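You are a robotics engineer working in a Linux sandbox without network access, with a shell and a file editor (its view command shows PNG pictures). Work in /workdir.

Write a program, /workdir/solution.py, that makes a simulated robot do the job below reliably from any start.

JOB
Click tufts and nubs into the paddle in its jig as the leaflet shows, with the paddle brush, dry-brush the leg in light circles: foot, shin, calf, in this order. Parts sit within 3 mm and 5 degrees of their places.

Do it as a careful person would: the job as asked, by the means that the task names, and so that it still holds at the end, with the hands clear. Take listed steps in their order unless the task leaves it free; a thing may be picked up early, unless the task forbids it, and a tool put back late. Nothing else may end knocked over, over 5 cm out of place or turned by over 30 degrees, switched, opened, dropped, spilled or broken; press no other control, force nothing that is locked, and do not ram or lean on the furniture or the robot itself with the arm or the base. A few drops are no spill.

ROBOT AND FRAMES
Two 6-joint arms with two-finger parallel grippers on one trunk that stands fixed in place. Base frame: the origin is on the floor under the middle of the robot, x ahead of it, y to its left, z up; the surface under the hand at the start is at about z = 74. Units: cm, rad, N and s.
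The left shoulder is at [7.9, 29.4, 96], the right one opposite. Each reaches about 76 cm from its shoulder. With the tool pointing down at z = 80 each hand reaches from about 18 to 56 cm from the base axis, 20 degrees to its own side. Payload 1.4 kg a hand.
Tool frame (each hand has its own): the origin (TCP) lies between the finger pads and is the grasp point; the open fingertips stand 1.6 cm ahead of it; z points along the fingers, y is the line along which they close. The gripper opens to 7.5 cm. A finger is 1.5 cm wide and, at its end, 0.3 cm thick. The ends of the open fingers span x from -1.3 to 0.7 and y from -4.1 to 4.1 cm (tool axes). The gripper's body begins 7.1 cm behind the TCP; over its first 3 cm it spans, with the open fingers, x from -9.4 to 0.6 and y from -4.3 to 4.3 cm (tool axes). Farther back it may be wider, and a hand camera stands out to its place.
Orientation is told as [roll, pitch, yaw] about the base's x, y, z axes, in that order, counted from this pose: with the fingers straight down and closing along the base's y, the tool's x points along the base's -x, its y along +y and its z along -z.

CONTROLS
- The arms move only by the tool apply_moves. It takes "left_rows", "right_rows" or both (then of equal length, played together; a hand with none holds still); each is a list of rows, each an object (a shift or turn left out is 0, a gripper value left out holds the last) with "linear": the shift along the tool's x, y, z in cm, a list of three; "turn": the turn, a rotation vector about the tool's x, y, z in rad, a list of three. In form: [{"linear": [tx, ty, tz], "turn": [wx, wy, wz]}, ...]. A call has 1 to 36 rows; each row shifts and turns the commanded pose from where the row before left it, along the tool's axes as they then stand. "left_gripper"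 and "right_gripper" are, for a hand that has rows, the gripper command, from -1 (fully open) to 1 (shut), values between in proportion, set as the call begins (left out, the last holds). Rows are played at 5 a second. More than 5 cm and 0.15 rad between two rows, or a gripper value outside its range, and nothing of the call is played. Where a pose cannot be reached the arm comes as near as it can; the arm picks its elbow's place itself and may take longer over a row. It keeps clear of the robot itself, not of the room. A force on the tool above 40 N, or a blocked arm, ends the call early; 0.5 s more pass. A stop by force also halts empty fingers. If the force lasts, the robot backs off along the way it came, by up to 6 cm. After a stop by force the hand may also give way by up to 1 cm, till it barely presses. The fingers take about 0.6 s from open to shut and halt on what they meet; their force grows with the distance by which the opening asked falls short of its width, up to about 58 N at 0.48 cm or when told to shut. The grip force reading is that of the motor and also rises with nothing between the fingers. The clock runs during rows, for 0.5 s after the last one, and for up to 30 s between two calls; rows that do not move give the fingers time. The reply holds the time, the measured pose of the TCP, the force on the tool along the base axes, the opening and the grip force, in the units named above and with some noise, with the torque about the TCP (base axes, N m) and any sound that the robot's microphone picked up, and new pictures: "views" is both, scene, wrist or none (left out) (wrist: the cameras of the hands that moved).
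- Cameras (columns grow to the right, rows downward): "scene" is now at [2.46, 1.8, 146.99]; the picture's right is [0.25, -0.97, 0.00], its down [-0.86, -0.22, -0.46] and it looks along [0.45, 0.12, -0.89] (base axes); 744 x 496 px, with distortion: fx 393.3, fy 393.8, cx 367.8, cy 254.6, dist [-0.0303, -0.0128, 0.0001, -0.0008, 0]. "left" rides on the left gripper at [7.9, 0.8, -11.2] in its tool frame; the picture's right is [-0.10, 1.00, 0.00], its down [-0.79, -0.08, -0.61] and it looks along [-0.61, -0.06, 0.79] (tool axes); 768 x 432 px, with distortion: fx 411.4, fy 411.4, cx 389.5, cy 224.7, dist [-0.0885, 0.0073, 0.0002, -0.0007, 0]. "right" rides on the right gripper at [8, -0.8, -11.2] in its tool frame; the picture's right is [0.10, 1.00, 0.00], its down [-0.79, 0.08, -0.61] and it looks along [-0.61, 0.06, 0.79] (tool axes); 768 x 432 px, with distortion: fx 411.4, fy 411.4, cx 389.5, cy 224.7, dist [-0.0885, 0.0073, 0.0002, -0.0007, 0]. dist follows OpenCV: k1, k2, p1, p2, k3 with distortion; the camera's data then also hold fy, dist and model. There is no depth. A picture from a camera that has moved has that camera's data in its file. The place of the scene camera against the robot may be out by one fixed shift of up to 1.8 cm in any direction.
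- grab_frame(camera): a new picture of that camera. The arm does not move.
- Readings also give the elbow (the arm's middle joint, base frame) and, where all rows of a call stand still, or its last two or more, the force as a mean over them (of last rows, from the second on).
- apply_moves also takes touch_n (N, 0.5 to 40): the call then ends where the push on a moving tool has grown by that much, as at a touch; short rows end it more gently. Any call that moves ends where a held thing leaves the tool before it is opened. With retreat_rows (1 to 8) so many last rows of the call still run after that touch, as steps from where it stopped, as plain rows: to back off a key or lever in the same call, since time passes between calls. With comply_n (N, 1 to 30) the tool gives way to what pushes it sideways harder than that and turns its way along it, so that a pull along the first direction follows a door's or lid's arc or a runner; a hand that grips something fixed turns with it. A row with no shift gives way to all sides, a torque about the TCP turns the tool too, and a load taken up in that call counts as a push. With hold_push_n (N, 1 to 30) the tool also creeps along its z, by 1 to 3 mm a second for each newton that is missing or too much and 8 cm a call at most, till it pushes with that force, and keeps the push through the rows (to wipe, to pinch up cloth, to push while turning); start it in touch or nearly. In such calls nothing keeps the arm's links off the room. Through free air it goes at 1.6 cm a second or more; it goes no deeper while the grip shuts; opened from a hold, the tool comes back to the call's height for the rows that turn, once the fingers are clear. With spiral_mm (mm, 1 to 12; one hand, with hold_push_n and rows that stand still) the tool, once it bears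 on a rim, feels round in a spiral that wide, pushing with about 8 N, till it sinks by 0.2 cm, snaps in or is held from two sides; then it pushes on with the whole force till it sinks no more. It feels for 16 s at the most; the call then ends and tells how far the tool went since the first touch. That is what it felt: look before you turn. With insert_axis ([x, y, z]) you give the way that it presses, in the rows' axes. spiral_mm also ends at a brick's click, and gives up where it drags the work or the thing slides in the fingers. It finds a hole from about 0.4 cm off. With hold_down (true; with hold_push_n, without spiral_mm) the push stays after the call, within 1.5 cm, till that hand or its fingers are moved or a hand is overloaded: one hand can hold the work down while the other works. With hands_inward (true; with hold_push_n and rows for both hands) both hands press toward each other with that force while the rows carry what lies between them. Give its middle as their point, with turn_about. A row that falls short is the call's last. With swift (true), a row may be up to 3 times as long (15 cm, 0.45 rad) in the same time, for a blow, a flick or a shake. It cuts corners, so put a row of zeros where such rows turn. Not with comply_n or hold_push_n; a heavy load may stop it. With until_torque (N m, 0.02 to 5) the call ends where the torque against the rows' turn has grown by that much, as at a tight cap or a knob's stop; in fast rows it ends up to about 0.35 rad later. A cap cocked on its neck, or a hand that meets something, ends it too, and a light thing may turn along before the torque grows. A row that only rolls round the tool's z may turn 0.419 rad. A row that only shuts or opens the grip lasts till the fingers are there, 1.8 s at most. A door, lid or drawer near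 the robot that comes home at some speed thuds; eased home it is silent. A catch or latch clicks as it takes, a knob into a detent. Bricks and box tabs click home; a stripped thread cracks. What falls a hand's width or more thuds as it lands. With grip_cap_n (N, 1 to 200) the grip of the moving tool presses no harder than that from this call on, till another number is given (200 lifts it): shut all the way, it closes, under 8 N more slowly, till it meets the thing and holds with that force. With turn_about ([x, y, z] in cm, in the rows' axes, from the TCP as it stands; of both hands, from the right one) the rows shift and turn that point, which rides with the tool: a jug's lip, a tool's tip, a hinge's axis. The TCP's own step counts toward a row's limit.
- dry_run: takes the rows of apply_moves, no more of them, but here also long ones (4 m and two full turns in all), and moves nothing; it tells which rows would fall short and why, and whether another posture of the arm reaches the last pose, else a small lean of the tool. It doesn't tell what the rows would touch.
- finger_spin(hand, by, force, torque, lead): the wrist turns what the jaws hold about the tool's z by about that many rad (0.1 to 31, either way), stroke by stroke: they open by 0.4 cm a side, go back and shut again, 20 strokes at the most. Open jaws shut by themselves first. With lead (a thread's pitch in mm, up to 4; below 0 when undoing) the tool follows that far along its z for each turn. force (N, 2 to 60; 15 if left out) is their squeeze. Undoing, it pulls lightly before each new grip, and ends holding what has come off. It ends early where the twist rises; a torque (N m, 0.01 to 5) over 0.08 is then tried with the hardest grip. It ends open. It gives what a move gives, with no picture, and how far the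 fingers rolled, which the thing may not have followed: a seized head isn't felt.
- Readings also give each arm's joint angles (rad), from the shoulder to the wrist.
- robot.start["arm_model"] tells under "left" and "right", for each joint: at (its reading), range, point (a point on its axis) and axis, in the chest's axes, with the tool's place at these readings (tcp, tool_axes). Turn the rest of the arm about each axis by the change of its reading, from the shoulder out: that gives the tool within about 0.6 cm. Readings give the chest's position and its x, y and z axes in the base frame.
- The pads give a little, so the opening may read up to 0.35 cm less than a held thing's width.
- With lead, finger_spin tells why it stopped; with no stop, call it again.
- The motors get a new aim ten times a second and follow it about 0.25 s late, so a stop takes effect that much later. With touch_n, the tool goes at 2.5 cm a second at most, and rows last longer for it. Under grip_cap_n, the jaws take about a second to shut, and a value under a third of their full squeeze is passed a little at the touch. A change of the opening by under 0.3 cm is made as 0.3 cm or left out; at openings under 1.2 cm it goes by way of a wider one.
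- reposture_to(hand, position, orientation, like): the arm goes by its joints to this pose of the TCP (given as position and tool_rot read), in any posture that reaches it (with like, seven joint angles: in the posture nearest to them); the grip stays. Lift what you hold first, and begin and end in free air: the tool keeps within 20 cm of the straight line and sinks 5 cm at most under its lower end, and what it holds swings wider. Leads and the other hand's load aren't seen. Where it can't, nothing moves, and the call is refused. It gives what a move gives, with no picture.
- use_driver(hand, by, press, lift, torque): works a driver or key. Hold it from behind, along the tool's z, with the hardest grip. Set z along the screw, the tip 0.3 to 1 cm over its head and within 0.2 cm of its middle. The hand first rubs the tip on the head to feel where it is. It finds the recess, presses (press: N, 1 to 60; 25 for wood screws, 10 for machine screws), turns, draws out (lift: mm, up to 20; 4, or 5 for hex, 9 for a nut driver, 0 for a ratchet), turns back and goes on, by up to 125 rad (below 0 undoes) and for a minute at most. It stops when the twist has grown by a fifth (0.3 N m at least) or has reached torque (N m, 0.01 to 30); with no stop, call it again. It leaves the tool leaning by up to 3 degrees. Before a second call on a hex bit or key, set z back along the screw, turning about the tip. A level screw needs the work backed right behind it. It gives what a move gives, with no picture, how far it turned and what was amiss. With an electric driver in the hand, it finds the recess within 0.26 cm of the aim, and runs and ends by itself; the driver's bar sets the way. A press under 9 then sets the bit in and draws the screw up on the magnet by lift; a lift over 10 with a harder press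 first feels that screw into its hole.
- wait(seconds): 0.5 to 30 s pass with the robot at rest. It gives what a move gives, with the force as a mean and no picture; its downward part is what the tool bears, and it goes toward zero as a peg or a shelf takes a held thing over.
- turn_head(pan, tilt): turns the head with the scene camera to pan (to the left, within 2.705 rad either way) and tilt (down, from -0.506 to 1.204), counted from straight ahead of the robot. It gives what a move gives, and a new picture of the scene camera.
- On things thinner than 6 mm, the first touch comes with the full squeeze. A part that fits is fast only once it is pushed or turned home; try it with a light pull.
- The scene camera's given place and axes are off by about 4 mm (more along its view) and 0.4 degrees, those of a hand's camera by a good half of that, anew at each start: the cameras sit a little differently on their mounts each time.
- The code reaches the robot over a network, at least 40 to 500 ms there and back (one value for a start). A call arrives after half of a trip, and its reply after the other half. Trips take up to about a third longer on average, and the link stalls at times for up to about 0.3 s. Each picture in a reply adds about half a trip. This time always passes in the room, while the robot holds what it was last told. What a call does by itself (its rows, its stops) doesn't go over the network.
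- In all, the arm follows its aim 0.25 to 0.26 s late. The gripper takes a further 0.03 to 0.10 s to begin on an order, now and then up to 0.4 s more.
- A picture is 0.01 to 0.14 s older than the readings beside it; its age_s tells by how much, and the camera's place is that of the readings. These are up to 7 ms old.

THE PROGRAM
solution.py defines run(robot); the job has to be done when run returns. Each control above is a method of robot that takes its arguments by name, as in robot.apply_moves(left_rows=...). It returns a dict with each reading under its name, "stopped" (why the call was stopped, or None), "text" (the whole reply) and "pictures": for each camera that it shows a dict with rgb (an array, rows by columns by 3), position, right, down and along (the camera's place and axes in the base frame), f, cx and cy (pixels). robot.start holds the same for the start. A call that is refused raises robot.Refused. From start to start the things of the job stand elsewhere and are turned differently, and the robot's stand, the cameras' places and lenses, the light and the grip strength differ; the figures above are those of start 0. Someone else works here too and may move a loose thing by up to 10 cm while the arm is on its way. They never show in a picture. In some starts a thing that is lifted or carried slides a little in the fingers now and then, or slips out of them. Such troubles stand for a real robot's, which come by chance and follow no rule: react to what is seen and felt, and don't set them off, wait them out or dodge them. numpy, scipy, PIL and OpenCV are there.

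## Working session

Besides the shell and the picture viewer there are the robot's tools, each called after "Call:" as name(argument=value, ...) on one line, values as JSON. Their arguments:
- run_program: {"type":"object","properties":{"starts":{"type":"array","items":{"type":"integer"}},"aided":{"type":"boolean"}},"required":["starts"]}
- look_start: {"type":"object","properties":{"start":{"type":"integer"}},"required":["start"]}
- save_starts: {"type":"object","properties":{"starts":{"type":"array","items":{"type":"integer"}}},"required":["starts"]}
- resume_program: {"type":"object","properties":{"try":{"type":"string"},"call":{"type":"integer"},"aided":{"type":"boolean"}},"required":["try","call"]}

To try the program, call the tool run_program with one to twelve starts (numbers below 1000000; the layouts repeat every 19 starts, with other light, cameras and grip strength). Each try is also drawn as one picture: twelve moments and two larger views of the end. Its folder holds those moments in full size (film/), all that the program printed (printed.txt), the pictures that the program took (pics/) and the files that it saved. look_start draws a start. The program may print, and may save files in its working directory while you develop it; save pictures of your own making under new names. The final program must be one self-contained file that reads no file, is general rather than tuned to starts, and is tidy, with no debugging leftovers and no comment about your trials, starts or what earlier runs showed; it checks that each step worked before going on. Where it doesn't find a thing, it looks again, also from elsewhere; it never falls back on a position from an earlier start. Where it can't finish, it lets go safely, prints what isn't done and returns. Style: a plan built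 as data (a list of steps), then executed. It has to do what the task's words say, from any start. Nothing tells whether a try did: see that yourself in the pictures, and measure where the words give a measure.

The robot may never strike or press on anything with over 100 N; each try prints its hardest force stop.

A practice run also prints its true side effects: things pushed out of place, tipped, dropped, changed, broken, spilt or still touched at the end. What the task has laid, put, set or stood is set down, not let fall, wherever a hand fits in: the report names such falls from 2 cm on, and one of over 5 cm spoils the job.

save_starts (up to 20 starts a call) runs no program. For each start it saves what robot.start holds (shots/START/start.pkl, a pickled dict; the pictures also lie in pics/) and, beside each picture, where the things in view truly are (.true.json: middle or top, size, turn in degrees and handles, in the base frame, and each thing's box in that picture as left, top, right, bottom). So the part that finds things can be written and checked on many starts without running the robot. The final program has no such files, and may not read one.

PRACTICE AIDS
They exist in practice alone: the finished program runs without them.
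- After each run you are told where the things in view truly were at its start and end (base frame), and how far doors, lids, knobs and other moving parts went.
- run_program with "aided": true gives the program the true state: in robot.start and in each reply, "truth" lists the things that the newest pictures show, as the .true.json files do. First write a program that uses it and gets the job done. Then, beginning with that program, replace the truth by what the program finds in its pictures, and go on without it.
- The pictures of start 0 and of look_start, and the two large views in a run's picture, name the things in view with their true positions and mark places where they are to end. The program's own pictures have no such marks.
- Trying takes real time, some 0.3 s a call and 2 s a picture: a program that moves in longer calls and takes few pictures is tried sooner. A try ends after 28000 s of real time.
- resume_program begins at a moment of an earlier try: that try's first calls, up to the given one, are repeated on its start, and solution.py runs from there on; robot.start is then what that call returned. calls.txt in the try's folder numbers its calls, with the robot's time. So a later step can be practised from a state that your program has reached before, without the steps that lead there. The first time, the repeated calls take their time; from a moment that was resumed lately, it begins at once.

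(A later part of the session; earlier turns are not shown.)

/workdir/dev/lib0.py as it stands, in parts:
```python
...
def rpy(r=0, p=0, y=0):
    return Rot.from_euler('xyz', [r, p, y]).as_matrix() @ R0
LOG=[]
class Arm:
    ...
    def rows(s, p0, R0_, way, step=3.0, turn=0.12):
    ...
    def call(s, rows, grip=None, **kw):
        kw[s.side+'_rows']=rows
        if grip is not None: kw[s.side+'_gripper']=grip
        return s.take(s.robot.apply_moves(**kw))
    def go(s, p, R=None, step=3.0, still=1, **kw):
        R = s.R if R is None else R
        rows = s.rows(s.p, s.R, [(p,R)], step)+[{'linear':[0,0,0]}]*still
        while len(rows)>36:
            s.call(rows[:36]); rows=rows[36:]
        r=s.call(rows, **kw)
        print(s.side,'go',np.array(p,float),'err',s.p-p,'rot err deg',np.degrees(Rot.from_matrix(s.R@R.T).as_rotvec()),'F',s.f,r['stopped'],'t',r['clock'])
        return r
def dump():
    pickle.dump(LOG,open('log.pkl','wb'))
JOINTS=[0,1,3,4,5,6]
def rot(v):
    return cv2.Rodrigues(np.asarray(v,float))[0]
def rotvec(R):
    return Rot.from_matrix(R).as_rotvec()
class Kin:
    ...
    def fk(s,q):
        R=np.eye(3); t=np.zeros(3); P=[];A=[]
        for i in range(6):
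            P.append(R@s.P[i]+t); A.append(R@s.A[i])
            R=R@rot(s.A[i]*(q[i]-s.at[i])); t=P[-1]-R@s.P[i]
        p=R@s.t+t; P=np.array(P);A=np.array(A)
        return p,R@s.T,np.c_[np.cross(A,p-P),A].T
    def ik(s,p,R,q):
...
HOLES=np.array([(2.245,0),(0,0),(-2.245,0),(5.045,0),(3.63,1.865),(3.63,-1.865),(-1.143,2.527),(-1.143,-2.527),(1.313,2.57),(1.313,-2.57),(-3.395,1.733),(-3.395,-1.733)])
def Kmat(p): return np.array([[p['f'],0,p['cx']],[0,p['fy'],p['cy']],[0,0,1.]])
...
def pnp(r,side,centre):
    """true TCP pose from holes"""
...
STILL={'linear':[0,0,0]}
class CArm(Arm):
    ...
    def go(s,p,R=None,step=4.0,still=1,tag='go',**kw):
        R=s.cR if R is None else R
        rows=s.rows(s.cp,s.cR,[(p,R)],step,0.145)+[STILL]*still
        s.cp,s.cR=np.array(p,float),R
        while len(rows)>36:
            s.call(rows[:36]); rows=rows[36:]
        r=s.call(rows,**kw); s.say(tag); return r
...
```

View /workdir/v/a.png

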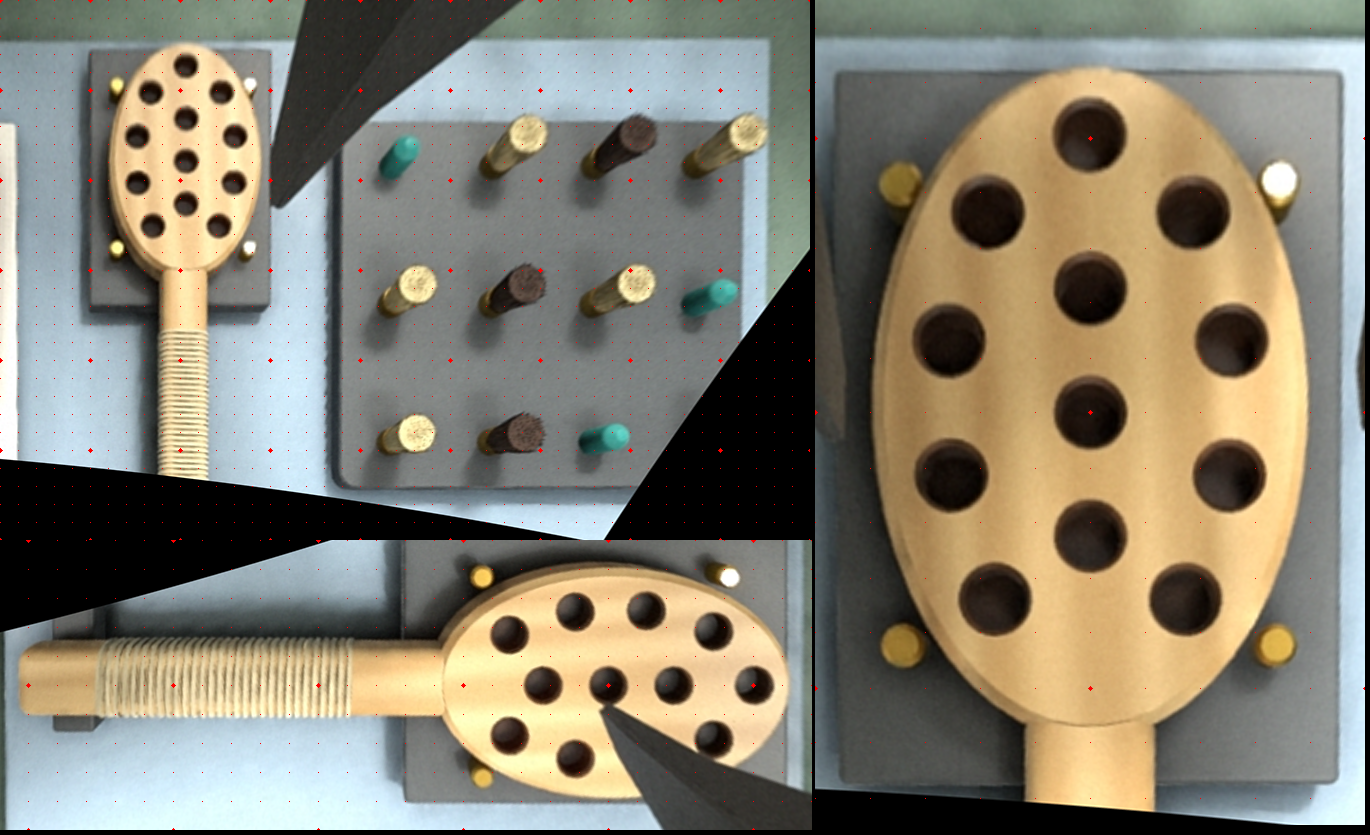

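View /workdir/v/b.png

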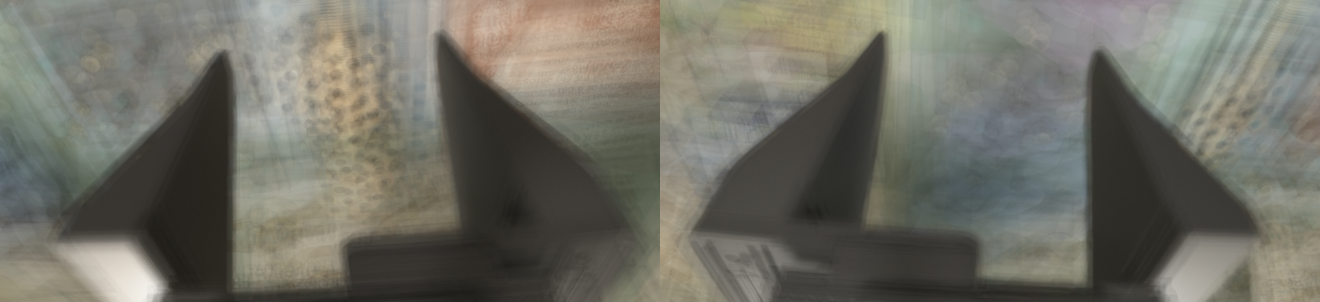

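```bash
cd /workdir; cat > dev/reach.py <<'EOF'
import sys; sys.path.insert(0,'dev')
from lib0 import *
r=pickle.load(open('shots/0/start.pkl','rb'))
k=Kin(r,'left')
def tilt(d,j3=0.5):
    for t in range(0,70):
        R=rpy(0,-np.radians(t),0)
        q,e=k.ik(np.array([6+d,30,82])-R[:,2]*1.0,R,[0,.6,1.3,1,1.57,0])
        if e<0.01 and q[2]>j3: return t
    return 99
D=np.arange(44,76,2); T=[tilt(d) for d in D]; print(dict(zip(D.tolist(),T))); print([tilt(d,0.7) for d in D])
for px,py in [(39.3,15.3),(49.3,20.3),(49.3,5.3),(39.3,20.3),(44.3,20.3),(44.3,25.3),(44.3,15.3),(44.3,10.3),(49.3,10.3),(49.3,15.3)]:
    C=np.array([px+7.1,py]); S=np.array([(x,y) for x in (.6,-6.9,-14.4) for y in (-11.5,-17,-22.5,-28)])+C
    print(px,py)
    for b in ((6,30),(6,-30)):
        print('   ',np.interp(np.linalg.norm(S-b,axis=1),D,T).round().astype(int),np.interp(np.linalg.norm(HOLES+C-b,axis=1),D,T).round().astype(int))
EOF
python3 dev/reach.py
```

```text
{44: 0, 46: 0, 48: 1, 50: 6, 52: 11, 54: 15, 56: 20, 58: 24, 60: 28, 62: 33, 64: 37, 66: 42, 68: 47, 70: 53, 72: 58, 74: 65}
[0, 0, 4, 8, 13, 17, 22, 26, 31, 35, 40, 45, 50, 55, 62, 69]
39.3 15.3
    [ 3 11 18 26  0  0  6 16  0  0  0  6] [0 0 0 1 0 1 0 0 0 0 0 0]
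    [13  6  0  0  1  0  0  0  0  0  0  0] [33 30 26 37 38 33 33 24 36 27 28 22]
49.3 20.3
    [18 23 29 36  2  9 15 23  0  0  2 11] [14  9  4 21 16 18  5  8 11 13  1  2]
    [37 30 24 19 25 17 10  3 13  4  0  0] [61 56 52 65 65 60 59 49 65 54 53 46]
49.3 5.3
    [34 42 51 63 21 29 37 48  9 18 27 37] [24 20 15 30 25 29 15 21 20 25 12 15]
    [21 15 12 10  5  1  0  0  0  0  0  0] [36 32 27 41 41 36 33 26 37 31 28 24]
39.3 20.3
    [ 0  3 11 19  0  0  0  7  0  0  0  0] [0 0 0 0 0 0 0 0 0 0 0 0]
    [21 13  5  0  9  1  0  0  0  0  0  0] [42 38 35 46 48 41 42 33 45 36 37 31]
44.3 20.3
    [ 8 13 20 27  0  0  6 15  0  0  0  3] [3 0 0 9 5 7 0 0 1 2 0 0]
    [28 22 14  9 17  8  1  0  5  0  0  0] [51 46 43 56 57 50 50 40 54 44 44 38]
44.3 25.3
    [ 3  8 14 21  0  0  1  7  0  0  0  0] [1 0 0 8 4 5 0 0 0 1 0 0]
    [36 28 21 14 25 16  7  1 14  4  0  0] [61 57 53 65 65 60 61 50 65 54 55 47]
44.3 15.3
    [13 20 26 35  0  6 14 23  0  0  2 13] [ 6  1  0 12  8 10  0  1  2  6  0  0]
    [22 15  9  4  9  1  0  0  0  0  0  0] [41 37 34 46 47 41 40 32 44 36 35 29]
44.3 10.3
    [19 26 34 43  5 13 22 31  0  1 12 22] [10  5  1 15 11 14  1  5  5 10  0  1]
    [16 10  4  1  1  0  0  0  0  0  0  0] [34 30 26 38 39 34 32 24 36 28 27 22]
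49.3 10.3
    [28 35 42 52 14 22 30 38  1 10 19 28] [20 15 11 26 22 24 11 15 16 21  7 10]
    [25 20 15 12 11  4  1  0  0  0  0  0] [43 38 35 49 49 43 40 33 45 37 35 30]
49.3 15.3
    [23 28 35 43  8 15 22 30  0  1 10 20] [17 12  7 23 19 21  8 11 13 16  3  5]
    [31 25 20 15 18 11  4  0  4  0  0  0] [51 46 42 57 57 51 49 40 54 45 43 37]
```

```bash
cd /workdir; cat > dev/an6.py <<'EOF'
import sys; sys.path.insert(0,'dev')
from lib0 import *
from PIL import Image
S=[pickle.load(open(f'shots/{s}/start.pkl','rb')) for s in range(19)]
out=[]
for side in ('left','right'):
    c=np.mean([rpy(*r[side+'_tool_rot']).T@(r['pictures'][side]['position']-r[side+'_position']) for r in S],0)
    Rc=np.mean([rpy(*r[side+'_tool_rot']).T@np.array([r['pictures'][side][k] for k in ('right','down','along')]).T for r in S],0)
    print(c,Rc.T.round(4).tolist())
    p=S[0]['pictures'][side]
    I=np.median([r['pictures'][side]['rgb'] for r in S],0); I=(255*(I/255)**0.6).astype(np.uint8)
    def ortho(fn,a0,a1,b0,b1,s=40):
        A,B=np.meshgrid(np.arange(a0,a1,1/s),np.arange(b0,b1,1/s)); P=np.stack(fn(A,B),-1).reshape(-1,3)
        uv=cv2.projectPoints((P-c)@Rc,np.zeros(3),np.zeros(3),Kmat(p),p['dist'])[0].reshape(*A.shape,2).astype(np.float32)
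        im=cv2.remap(I,uv,None,cv2.INTER_CUBIC)
        for a in range(a0,a1):
            for b in range(b0,b1): cv2.circle(im,((a-a0)*s,(b-b0)*s),3 if a%5==0 and b%5==0 else 1,(255,0,0),-1)
        return im
    sg=-1 if side=='left' else 1
    out.append(np.hstack([ortho(lambda a,b:(a*0+0.6,a,b),-9,9,-8,3),ortho(lambda a,b:(a,a*0+3.75*sg,b),-9,2,-8,3)]))
Image.fromarray(np.vstack(out)).save('v/a.png')
EOF
python3 dev/an6.py
```

```text
[  7.95    0.769 -11.171] [[-0.0976, 0.9952, -0.0002], [-0.787, -0.0773, -0.6121], [-0.6092, -0.0596, 0.7908]]
[  7.946  -0.782 -11.198] [[0.0972, 0.9953, 0.0001], [-0.787, 0.0769, -0.6122], [-0.6093, 0.0595, 0.7907]]
```

View /workdir/v/a.png

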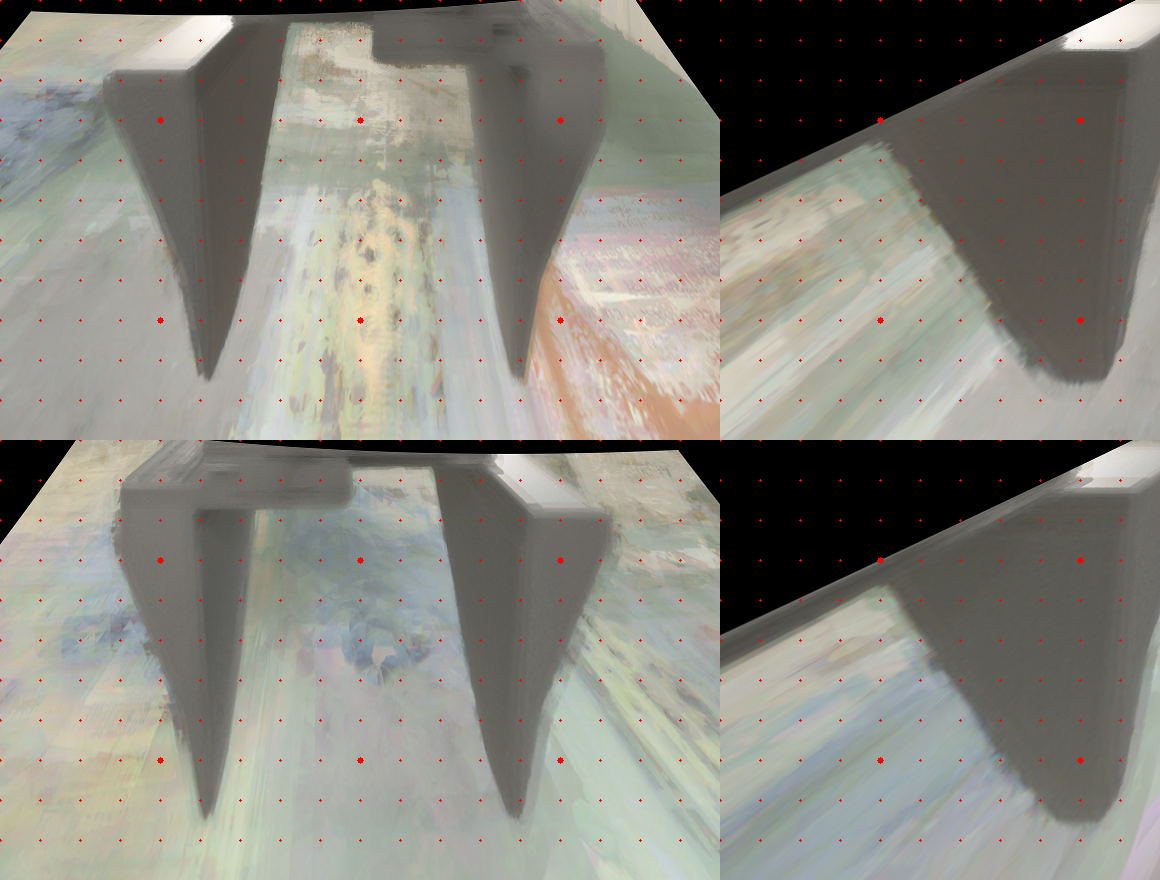

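```bash
cd /workdir; cat > dev/e4.py <<'EOF'
def run(robot):
    L=CArm(robot,'left'); R=CArm(robot,'right')
    L.say=R.say=lambda t:None
    C=np.array([t for t in robot.start['truth'] if t['name']=='paddle brush'][0]['centre'])+[7.1,0,0.8]
    def view(A,W,d):
        ax=W@[-0.55,0,0.83]
        p=C-ax*d; p[2]=max(p[2],85)
        q,e=A.kin.ik(p,W,np.array(A.r[A.side+'_joint angles'])[JOINTS])
        if e<0.01 and q[2]>0.4: A.go(p,W,step=4.9,views='wrist')
    R.go([28,-30,98],rpy(0,0,.3),step=4.9)
    for a in [(0,-.1,0),(0,-.3,.9),(0,0,1.4),(.5,-.2,0),(-.5,-.2,-.3),(0,-.2,-1.5),(0,-.65,-.3),(0,-.38,-.2)]:
        view(L,rpy(*a),9)
    q0=L.kin.ik(L.cp,L.cR,np.array(L.r['left_joint angles'])[JOINTS])[0]
    p0,W0=L.cp,L.cR
    for sg in (1,1,-1,-1):
        p,W,_=L.kin.fk(q0+sg*np.array([.02,-.02,-.02,.05,.05,.05]))
        L.call(L.rows(p0,W0,[(p,W),(p,W)])+L.rows(p,W,[(p0,W0)],1.0,0.04)+[STILL],views='wrist')
    L.go([25,45,98],rpy(0,0,.5),step=4.9)
    LOG.append(robot.turn_head(pan=0.45,tilt=1.0))
    for a in [(0,-.3,.9),(0,-.3,1.6),(0.4,-.3,0.1)]:
        view(R,rpy(*a),16)
    dump()
EOF
cat dev/lib0.py dev/e4.py > solution.py
```

```text
(no output)
```

Call:
run_program(starts=[4,5,15,14], aided=true)

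```text
start 4: the program ran to its end; ended at 37 s after 18 calls; force stops 0; side effects: none; picture: runs/005_start4/film.png
truly, at the start (base frame, cm): massage nub middle [32.0, -7.2, 77.2], turned -90.0 degrees; massage nub middle [39.5, -12.7, 77.2], turned -90.0 degrees; massage nub middle [47.0, 3.8, 77.2], turned -90.0 degrees; pale bristle tuft middle [32.0, 3.8, 77.5], turned -90.0 degrees; dark bristle tuft middle [39.5, -1.7, 77.5], turned -90.0 degrees; pale bristle tuft middle [47.0, -12.7, 77.5], turned -90.0 degrees; dark bristle tuft middle [32.0, -12.7, 77.5], turned -90.0 degrees; pale bristle tuft middle [39.5, -7.2, 77.5], turned -90.0 degrees; dark bristle tuft middle [47.0, -7.2, 77.5], turned -90.0 degrees; pale bristle tuft middle [47.0, -1.7, 77.5], turned -90.0 degrees; dark bristle tuft middle [32.0, -1.7, 77.5], turned -90.0 degrees; pale bristle tuft middle [39.5, 3.8, 77.5], turned -90.0 degrees; paddle brush middle [39.3, 15.3, 77.4], turned -90.0 degrees; practice leg middle [39.5, 44.3, 77.3], turned -90.0 degrees; brush work board middle [39.5, 23.8, 75.7], turned -90.0 degrees; purple face cloth middle [30.2, -36.6, 76.8], its own corners [[32.5, -25.3, 74.3], [36.1, -37.0, 74.5], [26.8, -48.0, 74.3], [36.6, -34.8, 78.6]], 21% lying open
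truly, at the end (base frame, cm): massage nub middle [32.0, -7.2, 77.2], turned -90.0 degrees; massage nub middle [39.5, -12.7, 77.2], turned -90.0 degrees; massage nub middle [47.0, 3.8, 77.2], turned -90.0 degrees; pale bristle tuft middle [32.0, 3.8, 77.5], turned -90.0 degrees; dark bristle tuft middle [39.5, -1.7, 77.5], turned -90.0 degrees; pale bristle tuft middle [47.0, -12.7, 77.5], turned -90.0 degrees; dark bristle tuft middle [32.0, -12.7, 77.5], turned -90.0 degrees; pale bristle tuft middle [39.5, -7.2, 77.5], turned -90.0 degrees; dark bristle tuft middle [47.0, -7.2, 77.5], turned -90.0 degrees; pale bristle tuft middle [47.0, -1.7, 77.5], turned -90.0 degrees; dark bristle tuft middle [32.0, -1.7, 77.5], turned -90.0 degrees; pale bristle tuft middle [39.5, 3.8, 77.5], turned -90.0 degrees; paddle brush middle [39.3, 15.3, 77.4], turned -90.0 degrees; practice leg middle [39.5, 44.3, 77.3], turned -90.0 degrees; brush work board middle [39.5, 23.8, 75.7], turned -90.0 degrees; leaflet middle [70.9, 11.7, 87.3], turned -100.0 degrees

start 5: the program ran to its end; ended at 40 s after 17 calls; force stops 0; side effects: none; picture: runs/005_start5/film.png
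truly, at the start (base frame, cm): massage nub middle [32.0, -2.2, 77.2], turned -90.0 degrees; massage nub middle [39.5, -7.7, 77.2], turned -90.0 degrees; massage nub middle [47.0, 8.8, 77.2], turned -90.0 degrees; pale bristle tuft middle [32.0, 8.8, 77.5], turned -90.0 degrees; dark bristle tuft middle [39.5, 3.3, 77.5], turned -90.0 degrees; pale bristle tuft middle [47.0, -7.7, 77.5], turned -90.0 degrees; dark bristle tuft middle [32.0, -7.7, 77.5], turned -90.0 degrees; pale bristle tuft middle [39.5, -2.2, 77.5], turned -90.0 degrees; dark bristle tuft middle [47.0, -2.2, 77.5], turned -90.0 degrees; pale bristle tuft middle [47.0, 3.3, 77.5], turned -90.0 degrees; dark bristle tuft middle [32.0, 3.3, 77.5], turned -90.0 degrees; pale bristle tuft middle [39.5, 8.8, 77.5], turned -90.0 degrees; paddle brush middle [39.3, 20.3, 77.4], turned -90.0 degrees; practice leg middle [39.5, 49.3, 77.3], turned -90.0 degrees; purple face cloth middle [30.2, -31.6, 76.8], its own corners [[32.5, -20.3, 74.3], [36.1, -32.0, 74.5], [26.8, -43.0, 74.3], [36.6, -29.8, 78.6]], 21% lying open; brush work board middle [39.5, 28.8, 75.7], turned -90.0 degrees
truly, at the end (base frame, cm): massage nub middle [32.0, -2.2, 77.2], turned -90.0 degrees; massage nub middle [39.5, -7.7, 77.2], turned -90.0 degrees; massage nub middle [47.0, 8.8, 77.2], turned -90.0 degrees; pale bristle tuft middle [32.0, 8.8, 77.5], turned -90.0 degrees; dark bristle tuft middle [39.5, 3.3, 77.5], turned -90.0 degrees; pale bristle tuft middle [47.0, -7.7, 77.5], turned -90.0 degrees; dark bristle tuft middle [32.0, -7.7, 77.5], turned -90.0 degrees; pale bristle tuft middle [39.5, -2.2, 77.5], turned -90.0 degrees; dark bristle tuft middle [47.0, -2.2, 77.5], turned -90.0 degrees; pale bristle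 tuft middle [47.0, 3.3, 77.5], turned -90.0 degrees; dark bristle tuft middle [32.0, 3.3, 77.5], turned -90.0 degrees; pale bristle tuft middle [39.5, 8.8, 77.5], turned -90.0 degrees; paddle brush middle [39.3, 20.3, 77.4], turned -90.0 degrees; practice leg middle [39.5, 49.3, 77.3], turned -90.0 degrees; brush work board middle [39.5, 28.8, 75.7], turned -90.0 degrees; leaflet middle [72.4, 18.7, 87.3], turned -73.0 degrees

start 15: the program ran to its end; ended at 34 s after 17 calls; force stops 0; side effects: none; picture: runs/005_start15/film.png
truly, at the start (base frame, cm): massage nub middle [37.0, -7.2, 77.2], turned -90.0 degrees; massage nub middle [44.5, -12.7, 77.2], turned -90.0 degrees; massage nub middle [52.0, 3.8, 77.2], turned -90.0 degrees; pale bristle tuft middle [37.0, 3.8, 77.5], turned -90.0 degrees; dark bristle tuft middle [44.5, -1.7, 77.5], turned -90.0 degrees; pale bristle tuft middle [52.0, -12.7, 77.5], turned -90.0 degrees; dark bristle tuft middle [37.0, -12.7, 77.5], turned -90.0 degrees; pale bristle tuft middle [44.5, -7.2, 77.5], turned -90.0 degrees; dark bristle tuft middle [52.0, -7.2, 77.5], turned -90.0 degrees; pale bristle tuft middle [52.0, -1.7, 77.5], turned -90.0 degrees; dark bristle tuft middle [37.0, -1.7, 77.5], turned -90.0 degrees; pale bristle tuft middle [44.5, 3.8, 77.5], turned -90.0 degrees; paddle brush middle [44.3, 15.3, 77.4], turned -90.0 degrees; practice leg middle [44.5, 44.3, 77.3], turned -90.0 degrees; brush work board middle [44.5, 23.8, 75.7], turned -90.0 degrees; purple face cloth middle [35.2, -36.6, 76.8], its own corners [[37.5, -25.3, 74.3], [41.1, -37.0, 74.5], [31.8, -48.0, 74.3], [41.6, -34.8, 78.6]], 21% lying open
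truly, at the end (base frame, cm): massage nub middle [37.0, -7.2, 77.2], turned -90.0 degrees; massage nub middle [44.5, -12.7, 77.2], turned -90.0 degrees; massage nub middle [52.0, 3.8, 77.2], turned -90.0 degrees; pale bristle tuft middle [37.0, 3.8, 77.5], turned -90.0 degrees; dark bristle tuft middle [44.5, -1.7, 77.5], turned -90.0 degrees; pale bristle tuft middle [52.0, -12.7, 77.5], turned -90.0 degrees; dark bristle tuft middle [37.0, -12.7, 77.5], turned -90.0 degrees; pale bristle tuft middle [44.5, -7.2, 77.5], turned -90.0 degrees; dark bristle tuft middle [52.0, -7.2, 77.5], turned -90.0 degrees; pale bristle tuft middle [52.0, -1.7, 77.5], turned -90.0 degrees; dark bristle tuft middle [37.0, -1.7, 77.5], turned -90.0 degrees; pale bristle tuft middle [44.5, 3.8, 77.5], turned -90.0 degrees; paddle brush middle [44.3, 15.3, 77.4], turned -90.0 degrees; practice leg middle [44.5, 44.3, 77.3], turned -90.0 degrees; brush work board middle [44.5, 23.8, 75.7], turned -90.0 degrees; leaflet middle [75.9, 26.0, 87.3], turned -80.0 degrees

start 14: the program ran to its end; ended at 45 s after 17 calls; force stops 0; side effects: none; picture: runs/005_start14/film.png
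truly, at the start (base frame, cm): massage nub middle [32.0, -2.2, 77.2], turned -90.0 degrees; massage nub middle [39.5, -7.7, 77.2], turned -90.0 degrees; massage nub middle [47.0, 8.8, 77.2], turned -90.0 degrees; pale bristle tuft middle [32.0, 8.8, 77.5], turned -90.0 degrees; dark bristle tuft middle [39.5, 3.3, 77.5], turned -90.0 degrees; pale bristle tuft middle [47.0, -7.7, 77.5], turned -90.0 degrees; dark bristle tuft middle [32.0, -7.7, 77.5], turned -90.0 degrees; pale bristle tuft middle [39.5, -2.2, 77.5], turned -90.0 degrees; dark bristle tuft middle [47.0, -2.2, 77.5], turned -90.0 degrees; pale bristle tuft middle [47.0, 3.3, 77.5], turned -90.0 degrees; dark bristle tuft middle [32.0, 3.3, 77.5], turned -90.0 degrees; pale bristle tuft middle [39.5, 8.8, 77.5], turned -90.0 degrees; paddle brush middle [39.3, 20.3, 77.4], turned -90.0 degrees; practice leg middle [39.5, 49.3, 77.3], turned -90.0 degrees; brush work board middle [39.5, 28.8, 75.7], turned -90.0 degrees; purple face cloth middle [30.3, -31.5, 76.8], its own corners [[32.5, -20.3, 74.3], [36.1, -32.0, 74.5], [26.8, -43.0, 74.3], [36.6, -29.8, 78.6]], 21% lying open
truly, at the end (base frame, cm): massage nub middle [32.0, -2.2, 77.2], turned -90.0 degrees; massage nub middle [39.5, -7.7, 77.2], turned -90.0 degrees; massage nub middle [47.0, 8.8, 77.2], turned -90.0 degrees; pale bristle tuft middle [32.0, 8.8, 77.5], turned -90.0 degrees; dark bristle tuft middle [39.5, 3.3, 77.5], turned -90.0 degrees; pale bristle tuft middle [47.0, -7.7, 77.5], turned -90.0 degrees; dark bristle tuft middle [32.0, -7.7, 77.5], turned -90.0 degrees; pale bristle tuft middle [39.5, -2.2, 77.5], turned -90.0 degrees; dark bristle tuft middle [47.0, -2.2, 77.5], turned -90.0 degrees; pale bristle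 tuft middle [47.0, 3.3, 77.5], turned -90.0 degrees; dark bristle tuft middle [32.0, 3.3, 77.5], turned -90.0 degrees; pale bristle tuft middle [39.5, 8.8, 77.5], turned -90.0 degrees; paddle brush middle [39.3, 20.3, 77.4], turned -90.0 degrees; practice leg middle [39.5, 49.3, 77.3], turned -90.0 degrees; brush work board middle [39.5, 28.8, 75.7], turned -90.0 degrees; leaflet middle [73.6, 24.6, 87.3], turned -83.0 degrees
```

```bash
cd /workdir; ls -l --time-style=full-iso runs/*/log.pkl runs/*/solution.py | awk '{print $7,$9}'
```

```text
09:40:41.044234781 runs/002_start0/log.pkl
09:39:24.928657383 runs/002_start0/solution.py
09:45:55.572249818 runs/003_start0/log.pkl
09:43:34.857861586 runs/003_start0/solution.py
09:55:11.660276402 runs/004_start0/log.pkl
09:49:23.762633653 runs/004_start0/solution.py
10:01:45.544295232 runs/005_start14/log.pkl
09:59:26.869641662 runs/005_start14/solution.py
10:01:29.028294443 runs/005_start15/log.pkl
09:59:30.484758928 runs/005_start15/solution.py
10:01:30.444294510 runs/005_start4/log.pkl
09:59:28.619293269 runs/005_start4/solution.py
10:01:37.032294825 runs/005_start5/log.pkl
09:59:28.196288666 runs/005_start5/solution.py
```

```bash
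cd /workdir; cat > dev/an7.py <<'EOF'
import sys; sys.path.insert(0,'dev')
from lib0 import *
np.set_printoptions(precision=2,formatter={'float':lambda x:'%5.2f'%x})
for s in (4,5,15,14):
    L=pickle.load(open(f'runs/005_start{s}/log.pkl','rb'))
    C=np.array([t for t in L[0]['truth'] if t['name']=='paddle brush'][0]['centre'][:2])+[7.1,0]
    for side in ('left',):
        k=Kin(L[0],side); D=[]
        for r in L[2:]:
            if side not in r['pictures']: continue
            try: d,w,n=pnp(r,side,C)
            except Exception: continue
            if n<6: continue
            p,R=np.array(r[side+'_position']),rpy(*r[side+'_tool_rot'])
            q=k.ik(p,R,np.array(r[side+'_joint angles'])[JOINTS])[0]
            qt=k.ik(p+d,rot(w)@R,q)[0]
            D.append((q,p+d,rot(w)@R,qt-q))
        def res(x):
            o=[]
            for q,p,R,_ in D:
                p1,R1,_=k.fk(q+x[:6]); o.append(np.r_[p-p1-R1@x[6:],np.degrees(rotvec(R@R1.T))*.3])
            return np.r_[np.ravel(o),x[6:]]
        f=least_squares(res,np.zeros(9)); print(s,side,np.degrees(f.x[:6]),f.x[6:])
        if s in (4,15):
          for d,e in zip(D,f.fun[:-3].reshape(-1,6)): print('  ',d[0][3:],np.degrees(d[3]),e/[1,1,1,.3,.3,.3])
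        else: print(np.std(f.fun[:-3].reshape(-1,6),0)/[1,1,1,.3,.3,.3])
EOF
python3 dev/an7.py
```

```text
4 left [-1.88  3.35 -4.95  6.93 -0.26  0.55] [ 0.12  0.08  0.19]
   [ 0.89  1.60  0.38] [-1.69  3.33 -4.76  6.66 -0.03  0.61] [ 0.10 -0.14  0.10  0.18 -0.17 -0.13]
   [ 0.95  1.86  1.40] [-2.03  3.30 -4.94  6.72 -0.40  0.00] [ 0.19  0.03  0.23 -0.19 -0.00 -0.37]
   [ 1.06  1.58  1.75] [-1.52  4.31 -7.15  8.27 -0.47  0.54] [ 0.36 -0.35  0.43 -0.17  0.17 -0.36]
   [ 1.25  2.07  0.75] [-2.20  3.14 -5.07  6.30  0.36 -0.02] [ 0.59  0.01  0.26 -0.01 -0.82 -0.33]
   [ 0.83  1.06 -0.26] [-1.17  3.99 -6.13  7.63  0.18  1.67] [ 0.25 -0.41  0.26  0.49  0.70  0.26]
   [ 0.95  1.37 -1.25] [-1.81  5.15 -8.15  9.10 -0.04  0.93] [ 0.41 -0.17  0.32  0.40  0.78  0.30]
   [ 0.43  1.63  0.17] [-2.36  3.57 -3.79  5.53 -0.68  0.06] [-0.07  0.18 -0.36 -0.24  0.10 -0.11]
   [ 0.46  1.65  0.19] [-2.14  3.47 -3.89  5.98 -0.53  0.16] [-0.19  0.11 -0.27 -0.06  0.29 -0.18]
   [ 0.45  1.65  0.19] [-2.06  3.52 -3.85  5.86 -0.49  0.27] [-0.19  0.06 -0.31 -0.06  0.26 -0.15]
   [ 0.43  1.63  0.16] [-2.42  3.61 -3.67  5.62 -0.72  0.01] [-0.18  0.24 -0.43 -0.19  0.34 -0.11]
   [ 0.43  1.63  0.17] [-2.47  3.75 -3.85  5.75 -0.79 -0.00] [-0.15  0.24 -0.44 -0.22  0.45 -0.08]
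5 left [-0.37 -0.59  0.64 -0.72  0.19  3.96] [-0.03 -0.10 -0.01]
[ 0.09  0.06  0.07  0.18  0.32  0.28]
15 left [-0.18  5.07 -7.40  8.80  2.60 -1.40] [-0.20 -0.15  0.00]
   [ 1.00  1.60  0.34] [ 0.07  6.76 -10.71 10.83  2.64 -1.22] [ 0.20 -0.17  0.17  0.17  0.35 -0.06]
   [ 1.05  1.85  1.34] [-0.77  7.23 -11.81 11.46  2.07 -2.29] [ 0.38  0.01  0.19 -0.20  0.87 -0.23]
   [ 1.22  1.58  1.71] [-0.05  9.72 -17.22 14.58  2.13 -1.62] [ 0.55 -0.67  0.50 -0.26  0.74 -0.29]
   [ 1.33  2.08  0.67] [-0.92  9.01 -17.76 12.04  2.54 -2.26] [ 1.44 -0.21  0.95 -1.17 -1.49  0.04]
   [ 0.95  1.06 -0.27] [ 0.81  6.02 -10.31 10.45  2.94  0.20] [ 0.31 -0.55  0.41  0.43  0.38  0.43]
   [ 1.08  1.37 -1.27] [ 0.06  8.20 -13.79 13.00  2.62 -0.79] [ 0.72 -0.11  0.30  0.28  1.00  0.36]
   [ 0.48  1.62  0.12] [-0.32  5.99 -7.83  8.96  2.38 -1.67] [-0.14  0.25 -0.48  0.10  0.68 -0.18]
   [ 0.51  1.63  0.14] [ 0.14  6.13 -8.12  9.52  2.78 -1.36] [-0.30  0.06 -0.45  0.52  0.94 -0.23]
   [ 0.51  1.63  0.14] [ 0.07  6.08 -8.05  9.43  2.63 -1.50] [-0.28  0.08 -0.45  0.39  0.92 -0.33]
   [ 0.49  1.61  0.12] [-0.28  6.16 -7.87  9.23  2.48 -1.54] [-0.26  0.28 -0.58  0.27  1.03 -0.06]
   [ 0.49  1.61  0.12] [-0.29  6.19 -7.90  9.23  2.45 -1.58] [-0.25  0.28 -0.59  0.26  1.04 -0.10]
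14 left [-0.70 -0.37  0.23  0.07 -2.09 -3.98] [ 0.15 -0.20 -0.12]
[ 0.06  0.07  0.08  0.19  0.21  0.18]
```

```bash
cd /workdir; python3 - <<'EOF'
s=open('dev/an7.py').read()
a=s.index('        def res(x):')
s=s[:a]+'''        def res(x):
            o=[]
            for q,p,R,_ in D:
                p1,R1,_=k.fk(q+x[:6]); o.append(np.r_[p-p1-R1@x[6:9],np.degrees(rotvec(R@(R1@rot(x[9:])).T))*.5]/.1)
            return np.r_[np.ravel(o),x[:6]/.01,x[6:9]/.5,x[9:]/.07]
        f=least_squares(res,np.zeros(12)); print(s,side,np.degrees(f.x[:6]),f.x[6:9],np.degrees(f.x[9:]))
        E=f.fun[:-12].reshape(-1,6)*.1/[1,1,1,.5,.5,.5]
        if s in (15,):
          for d,e in zip(D,E): print('  ',d[0][3:],e)
        for d in D[-4:]:
            R=d[2]@rot(-f.x[9:]); print('    dq',np.degrees(k.ik(d[1]-R@f.x[6:9],R,d[0])[0]-d[0]))
        print(np.std(E,0))
'''
open('dev/an7.py','w').write(s)
EOF
python3 dev/an7.py
```

```text
4 left [-1.65  2.98 -3.70  5.77  0.02  0.01] [-0.08  0.06 -0.03] [ 0.22  0.40 -0.75]
    dq [-1.78  3.17 -3.30  5.35 -0.14 -0.27]
    dq [-1.70  3.22 -3.26  5.23 -0.10 -0.17]
    dq [-2.06  3.30 -3.06  4.97 -0.34 -0.43]
    dq [-2.12  3.44 -3.23  5.09 -0.41 -0.44]
[ 0.23  0.23  0.35  0.18  0.39  0.28]
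5 left [-0.32 -0.52  0.49 -0.56  0.36  0.12] [-0.03 -0.42 -0.00] [ 0.23 -0.04 -3.87]
    dq [-0.02 -0.53  0.53 -0.58  0.63  0.30]
    dq [-0.03 -0.55  0.55 -0.55  0.66  0.32]
    dq [-0.36 -0.39  0.57 -0.84  0.31  0.04]
    dq [-0.35 -0.41  0.50 -0.71  0.34  0.12]
[ 0.09  0.06  0.08  0.20  0.27  0.28]
15 left [-0.05  4.22 -4.84  6.67  2.67 -0.02] [-0.59 -0.04 -0.38] [-0.03  0.83  1.30]
   [ 1.00  1.60  0.34] [ 0.07 -0.17  0.27  0.20 -0.04 -0.07]
   [ 1.05  1.85  1.34] [ 0.41 -0.19  0.16  0.54  0.76 -0.27]
   [ 1.22  1.58  1.71] [ 0.58 -0.98  0.53  0.59  0.98 -0.32]
   [ 1.33  2.08  0.67] [ 1.20  0.02  1.01 -0.96 -1.76 -0.32]
   [ 0.95  1.06 -0.27] [ 0.24 -0.56  0.52  0.09  0.08  0.86]
   [ 1.08  1.37 -1.27] [ 0.85  0.26  0.33 -0.54  1.38  0.51]
   [ 0.48  1.62  0.12] [ 0.08  0.22 -0.49 -0.01  0.30 -0.20]
   [ 0.51  1.63  0.14] [-0.10  0.03 -0.45  0.43  0.56 -0.26]
   [ 0.51  1.63  0.14] [-0.08  0.05 -0.45  0.30  0.54 -0.36]
   [ 0.49  1.61  0.12] [-0.05  0.26 -0.59  0.16  0.65 -0.09]
   [ 0.49  1.61  0.12] [-0.04  0.25 -0.60  0.15  0.66 -0.12]
    dq [ 0.04  4.95 -4.90  6.66  2.84 -0.25]
    dq [-0.04  4.91 -4.85  6.56  2.68 -0.39]
    dq [-0.41  5.03 -4.70  6.36  2.50 -0.43]
    dq [-0.42  5.06 -4.73  6.35  2.47 -0.47]
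[ 0.41  0.37  0.53  0.44  0.77  0.37]
14 left [-0.67 -0.32  0.23 -0.04 -1.89 -0.09] [ 0.19  0.07 -0.17] [ 0.19  0.14  3.87]
    dq [-0.43 -0.34  0.28 -0.10 -1.67  0.02]
    dq [-0.41 -0.40  0.34 -0.14 -1.66  0.05]
    dq [-0.77 -0.29  0.39 -0.17 -1.90 -0.11]
    dq [-0.80 -0.21  0.35 -0.24 -1.94 -0.14]
[ 0.06  0.07  0.09  0.12  0.19  0.21]
```

```bash
cd /workdir; cat > dev/an8.py <<'EOF'
import sys; sys.path.insert(0,'dev')
from lib0 import *
np.set_printoptions(precision=2,formatter={'float':lambda x:'%5.2f'%x})
for s in (4,15):
    L=pickle.load(open(f'runs/005_start{s}/log.pkl','rb'))
    C=np.array([t for t in L[0]['truth'] if t['name']=='paddle brush'][0]['centre'][:2])+[7.1,0]
    for side in ('left','right'):
        for r in L[1:-9]+L[-3:]:
            if side not in r['pictures']: continue
            try: d,w,n=pnp(r,side,C)
            except Exception: continue
            if n<6: continue
            p,R=np.array(r[side+'_position']),rpy(*r[side+'_tool_rot'])
            print(s,side[0],np.array(r[side+'_joint angles'])[JOINTS],d,np.degrees(w),R.T@d,np.degrees(R.T@w),n)
EOF
python3 dev/an8.py
```

```text
4 l [ 0.51  0.21  1.57  1.35  1.57  0.50] [-0.32  1.50  0.32] [ 2.53  4.30  2.20] [ 0.33  1.49 -0.33] [-2.50  4.31 -2.23] 12
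4 l [ 0.38  0.56  1.61  0.89  1.60  0.38] [-0.26  1.22  0.02] [ 1.80  4.89  2.30] [ 0.24  1.22 -0.05] [-2.05  4.87 -2.13] 12
4 l [ 0.53  0.60  1.54  0.95  1.86  1.40] [-0.00  1.53 -0.17] [ 2.13  4.63  2.03] [-1.08  0.98  0.49] [-5.31  1.29 -0.53] 12
4 l [ 0.36  0.69  1.39  1.06  1.58  1.75] [ 0.03  1.08 -0.05] [ 1.43  5.25  2.07] [-1.07  0.17  0.06] [-5.44 -0.48 -2.02] 12
4 l [ 0.64  0.82  1.25  1.25  2.07  0.75] [ 0.31  1.69  0.41] [ 2.83  3.37  2.10] [-0.41  1.64  0.51] [-3.22  3.65  0.24] 12
4 l [ 0.06  0.56  1.69  0.83  1.05 -0.26] [-0.10  0.68  0.24] [ 0.44  6.29  2.63] [ 0.24  0.42 -0.55] [ 0.84  4.12 -5.39] 11
4 l [ 0.23  0.61  1.54  0.95  1.37 -1.25] [-0.14  1.30 -0.00] [ 1.30  6.15  2.73] [ 1.28 -0.03 -0.26] [ 5.33  1.76 -3.92] 11
4 l [ 0.39  0.26  2.06  0.43  1.63  0.17] [-0.12  1.41 -0.77] [ 1.31  5.19  2.19] [ 0.67  1.36  0.55] [-1.02  5.33 -1.98] 9
4 r [ 0.83  0.76  1.15  0.92  1.54 -0.06] [-1.04  0.33  0.67] [ 0.95 -3.05 -0.07] [ 0.17  1.02 -0.75] [ 1.72 -2.65 -0.49] 12
4 r [ 0.67  1.15  0.45  1.37  1.34 -0.89] [ 0.91  0.58  2.82] [ 2.99 -6.23 -0.06] [-1.35 -0.91 -2.54] [ 6.01 -2.92 -1.75] 12
4 r [ 0.83  0.58  1.57  0.53  1.46  0.69] [-1.11  0.42  0.63] [ 0.82 -3.20 -0.16] [ 0.83  0.85 -0.63] [-0.38 -3.13 -0.99] 10
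15 l [ 0.54  0.27  1.49  1.37  1.57  0.53] [ 0.13  1.39  0.08] [ 5.60  4.59 -1.59] [-0.12  1.39 -0.09] [-5.55  4.66  1.58] 11
15 l [ 0.33  0.73  1.32  1.00  1.60  0.34] [-0.11  0.89 -0.12] [ 4.79  5.68 -1.20] [ 0.11  0.89  0.11] [-4.71  5.65  1.61] 12
15 l [ 0.47  0.77  1.25  1.05  1.85  1.35] [ 0.08  1.38 -0.34] [ 5.25  5.83 -1.39] [-0.98  0.81  0.64] [-7.10 -0.35  3.59] 12
15 l [ 0.32  0.90  1.01  1.22  1.58  1.71] [-0.28  0.78 -0.48] [ 4.19  6.11 -1.68] [-0.71  0.42  0.48] [-6.77 -2.98  1.74] 11
15 l [ 0.57  1.01  0.91  1.33  2.08  0.67] [ 1.05  1.14  1.01] [ 4.73  3.25 -1.36] [-1.26  1.34 -0.16] [-4.37  1.75  3.56] 12
15 l [ 0.05  0.74  1.38  0.95  1.06 -0.27] [-0.06  0.19 -0.08] [ 3.31  6.06 -0.59] [ 0.13  0.17 -0.03] [-1.26  6.39 -2.37] 10
15 l [ 0.21  0.80  1.22  1.08  1.37 -1.27] [-0.13  0.79 -0.18] [ 4.04  6.59 -0.89] [ 0.82 -0.06  0.02] [ 6.26  4.60 -0.45] 10
15 r [ 0.75  0.98  0.77  1.09  1.53 -0.13] [-0.29 -0.28  0.16] [-1.11 -1.33  0.36] [ 0.33  0.05 -0.27] [ 1.54  0.02 -0.87] 12
15 r [ 0.76  0.72  1.34  0.62  1.44  0.62] [-0.35 -0.30 -0.21] [-1.47 -1.29  0.18] [ 0.43 -0.27 -0.01] [ 1.49 -0.79 -1.01] 12
```

```bash
cd /workdir; python3 - <<'EOF'
s=open('dev/an7.py').read().replace('L[2:]','L[1:]')
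a=s.index('        def res(x):')
s=s[:a]+'''        def res(x):
            o=[]
            for q,p,R,_ in D:
                p1,R1,_=k.fk(q+x[:6]); o.append(np.r_[p-p1-R1@x[6:9]-x[9:],np.degrees(rotvec(R@R1.T))*.5]/.1)
            return np.r_[np.ravel(o),x[:6]/[.02,.02,.02,.07,.07,.07],x[6:9]/.15,x[9:]/2]
        f=least_squares(res,np.zeros(12),loss='soft_l1'); print(s,side,np.degrees(f.x[:6]),f.x[6:9],(f.x[9:]))
        E=f.fun[:-12].reshape(-1,6)*.1/[1,1,1,.5,.5,.5]
        if s in (4,15,):
          for d,e in zip(D,E): print('  ',d[0][3:],e,np.degrees(k.ik(d[1]-d[2]@f.x[6:9]-f.x[9:],d[2],d[0])[0]-d[0]-f.x[:6]))
        print(np.std(E,0))
'''
open('dev/an7.py','w').write(s)
EOF
python3 dev/an7.py
```

```text
4 left [-0.48 -0.59 -0.44  6.54 -0.16  1.83] [ 0.25  0.11 -0.08] [ 2.16  0.23 -0.84]
   [ 1.35  1.57  0.50] [-0.08 -0.09  0.08 -0.05 -0.58 -0.13] [ 0.36 -0.52  0.30 -0.32  0.22  0.25]
   [ 0.89  1.60  0.38] [-0.03 -0.08 -0.10  0.03 -0.28 -0.01] [ 0.18 -0.15  0.42 -0.51  0.13  0.17]
   [ 0.95  1.86  1.40] [-0.04  0.05  0.03 -0.23  0.21 -0.20] [-0.15 -0.11  0.12 -0.03 -0.29 -0.38]
   [ 1.06  1.58  1.75] [-0.01 -0.02  0.07 -0.43  0.06 -0.23] [-0.13 -0.08  0.02 -0.04 -0.39 -0.40]
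   [ 1.25  2.07  0.75] [ 0.06 -0.01 -0.22 -0.10 -0.25  0.01] [-0.02  0.00  0.43 -0.68  0.07  0.01]
   [ 0.83  1.06 -0.26] [ 0.12  0.02  0.06  0.34 -0.13  0.54] [ 0.03 -0.18 -0.01 -0.25  0.33  0.67]
   [ 0.95  1.37 -1.25] [ 0.08 -0.00  0.07  0.15  0.37  0.45] [-0.02  0.49 -0.91  0.73  0.04  0.44]
   [ 0.43  1.63  0.17] [ 0.09  0.04 -0.02 -0.02 -0.11  0.04] [-0.11  0.06 -0.02 -0.16  0.00 -0.08]
   [ 0.46  1.65  0.19] [-0.05 -0.03  0.06  0.14  0.11 -0.04] [ 0.12 -0.00 -0.15  0.32  0.11  0.05]
   [ 0.45  1.65  0.19] [-0.05 -0.07  0.02  0.14  0.07 -0.01] [ 0.19  0.04 -0.10  0.20  0.14  0.15]
   [ 0.43  1.63  0.16] [-0.03  0.10 -0.11  0.01  0.13  0.03] [-0.17  0.09  0.16 -0.12 -0.07 -0.13]
   [ 0.43  1.63  0.17] [ 0.00  0.11 -0.12 -0.02  0.24  0.06] [-0.23  0.23 -0.01 -0.01 -0.15 -0.14]
[ 0.06  0.06  0.10  0.19  0.26  0.22]
5 left [-0.08 -0.71 -0.72  0.69  0.24  4.21] [-0.02 -0.16 -0.03] [-0.21  0.28 -0.61]
[ 0.09  0.05  0.08  0.16  0.32  0.28]
15 left [-0.42 -0.56 -0.65  8.40  2.48 -1.76] [ 0.08  0.01 -0.07] [ 2.61 -1.13 -1.19]
   [ 1.37  1.57  0.53] [-0.09 -0.10  0.02 -0.15 -0.38 -0.13] [ 0.28 -0.43  0.39 -0.36  0.05  0.16]
   [ 1.00  1.60  0.34] [-0.03 -0.09 -0.11  0.05 -0.39  0.05] [ 0.18 -0.31  0.72 -0.75  0.16  0.24]
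   [ 1.05  1.85  1.34] [-0.01  0.12 -0.05 -0.46  0.07 -0.13] [-0.29 -0.33  0.65 -0.60 -0.42 -0.47]
   [ 1.22  1.58  1.71] [-0.11 -0.04 -0.03 -0.35 -0.01 -0.19] [-0.03 -0.38  0.79 -0.53 -0.30 -0.26]
   [ 1.33  2.08  0.67] [ 0.42 -0.21  0.16 -1.51 -2.35  0.08] [-0.07 -2.16  2.77 -3.41 -0.01  0.00]
   [ 0.95  1.06 -0.27] [ 0.12  0.05  0.21  0.53 -0.18  0.50] [ 0.05 -0.28 -0.21  0.03  0.51  0.65]
   [ 1.08  1.37 -1.27] [-0.01  0.15 -0.01  0.29  0.32  0.46] [-0.13  0.35 -0.54  0.51  0.19  0.36]
   [ 0.48  1.62  0.12] [ 0.13  0.07  0.03 -0.14 -0.03 -0.04] [-0.21  0.10 -0.21  0.02 -0.18 -0.22]
   [ 0.51  1.63  0.14] [-0.04 -0.12  0.04  0.29  0.22 -0.10] [ 0.28  0.23 -0.44  0.53  0.24  0.13]
   [ 0.51  1.63  0.14] [-0.02 -0.11  0.05  0.16  0.21 -0.20] [ 0.20  0.18 -0.40  0.47  0.08 -0.01]
   [ 0.49  1.61  0.12] [-0.01  0.11 -0.11  0.05  0.32  0.07] [-0.18  0.27 -0.14  0.18 -0.08 -0.09]
   [ 0.49  1.61  0.12] [ 0.00  0.10 -0.12  0.03  0.33  0.03] [-0.19  0.30 -0.18  0.18 -0.11 -0.13]
[ 0.14  0.11  0.10  0.50  0.71  0.22]
14 left [-0.55 -0.76 -0.00  0.66 -2.03 -3.86] [ 0.18 -0.24 -0.19] [ 0.09  0.09 -0.35]
[ 0.07  0.07  0.07  0.18  0.25  0.18]
```

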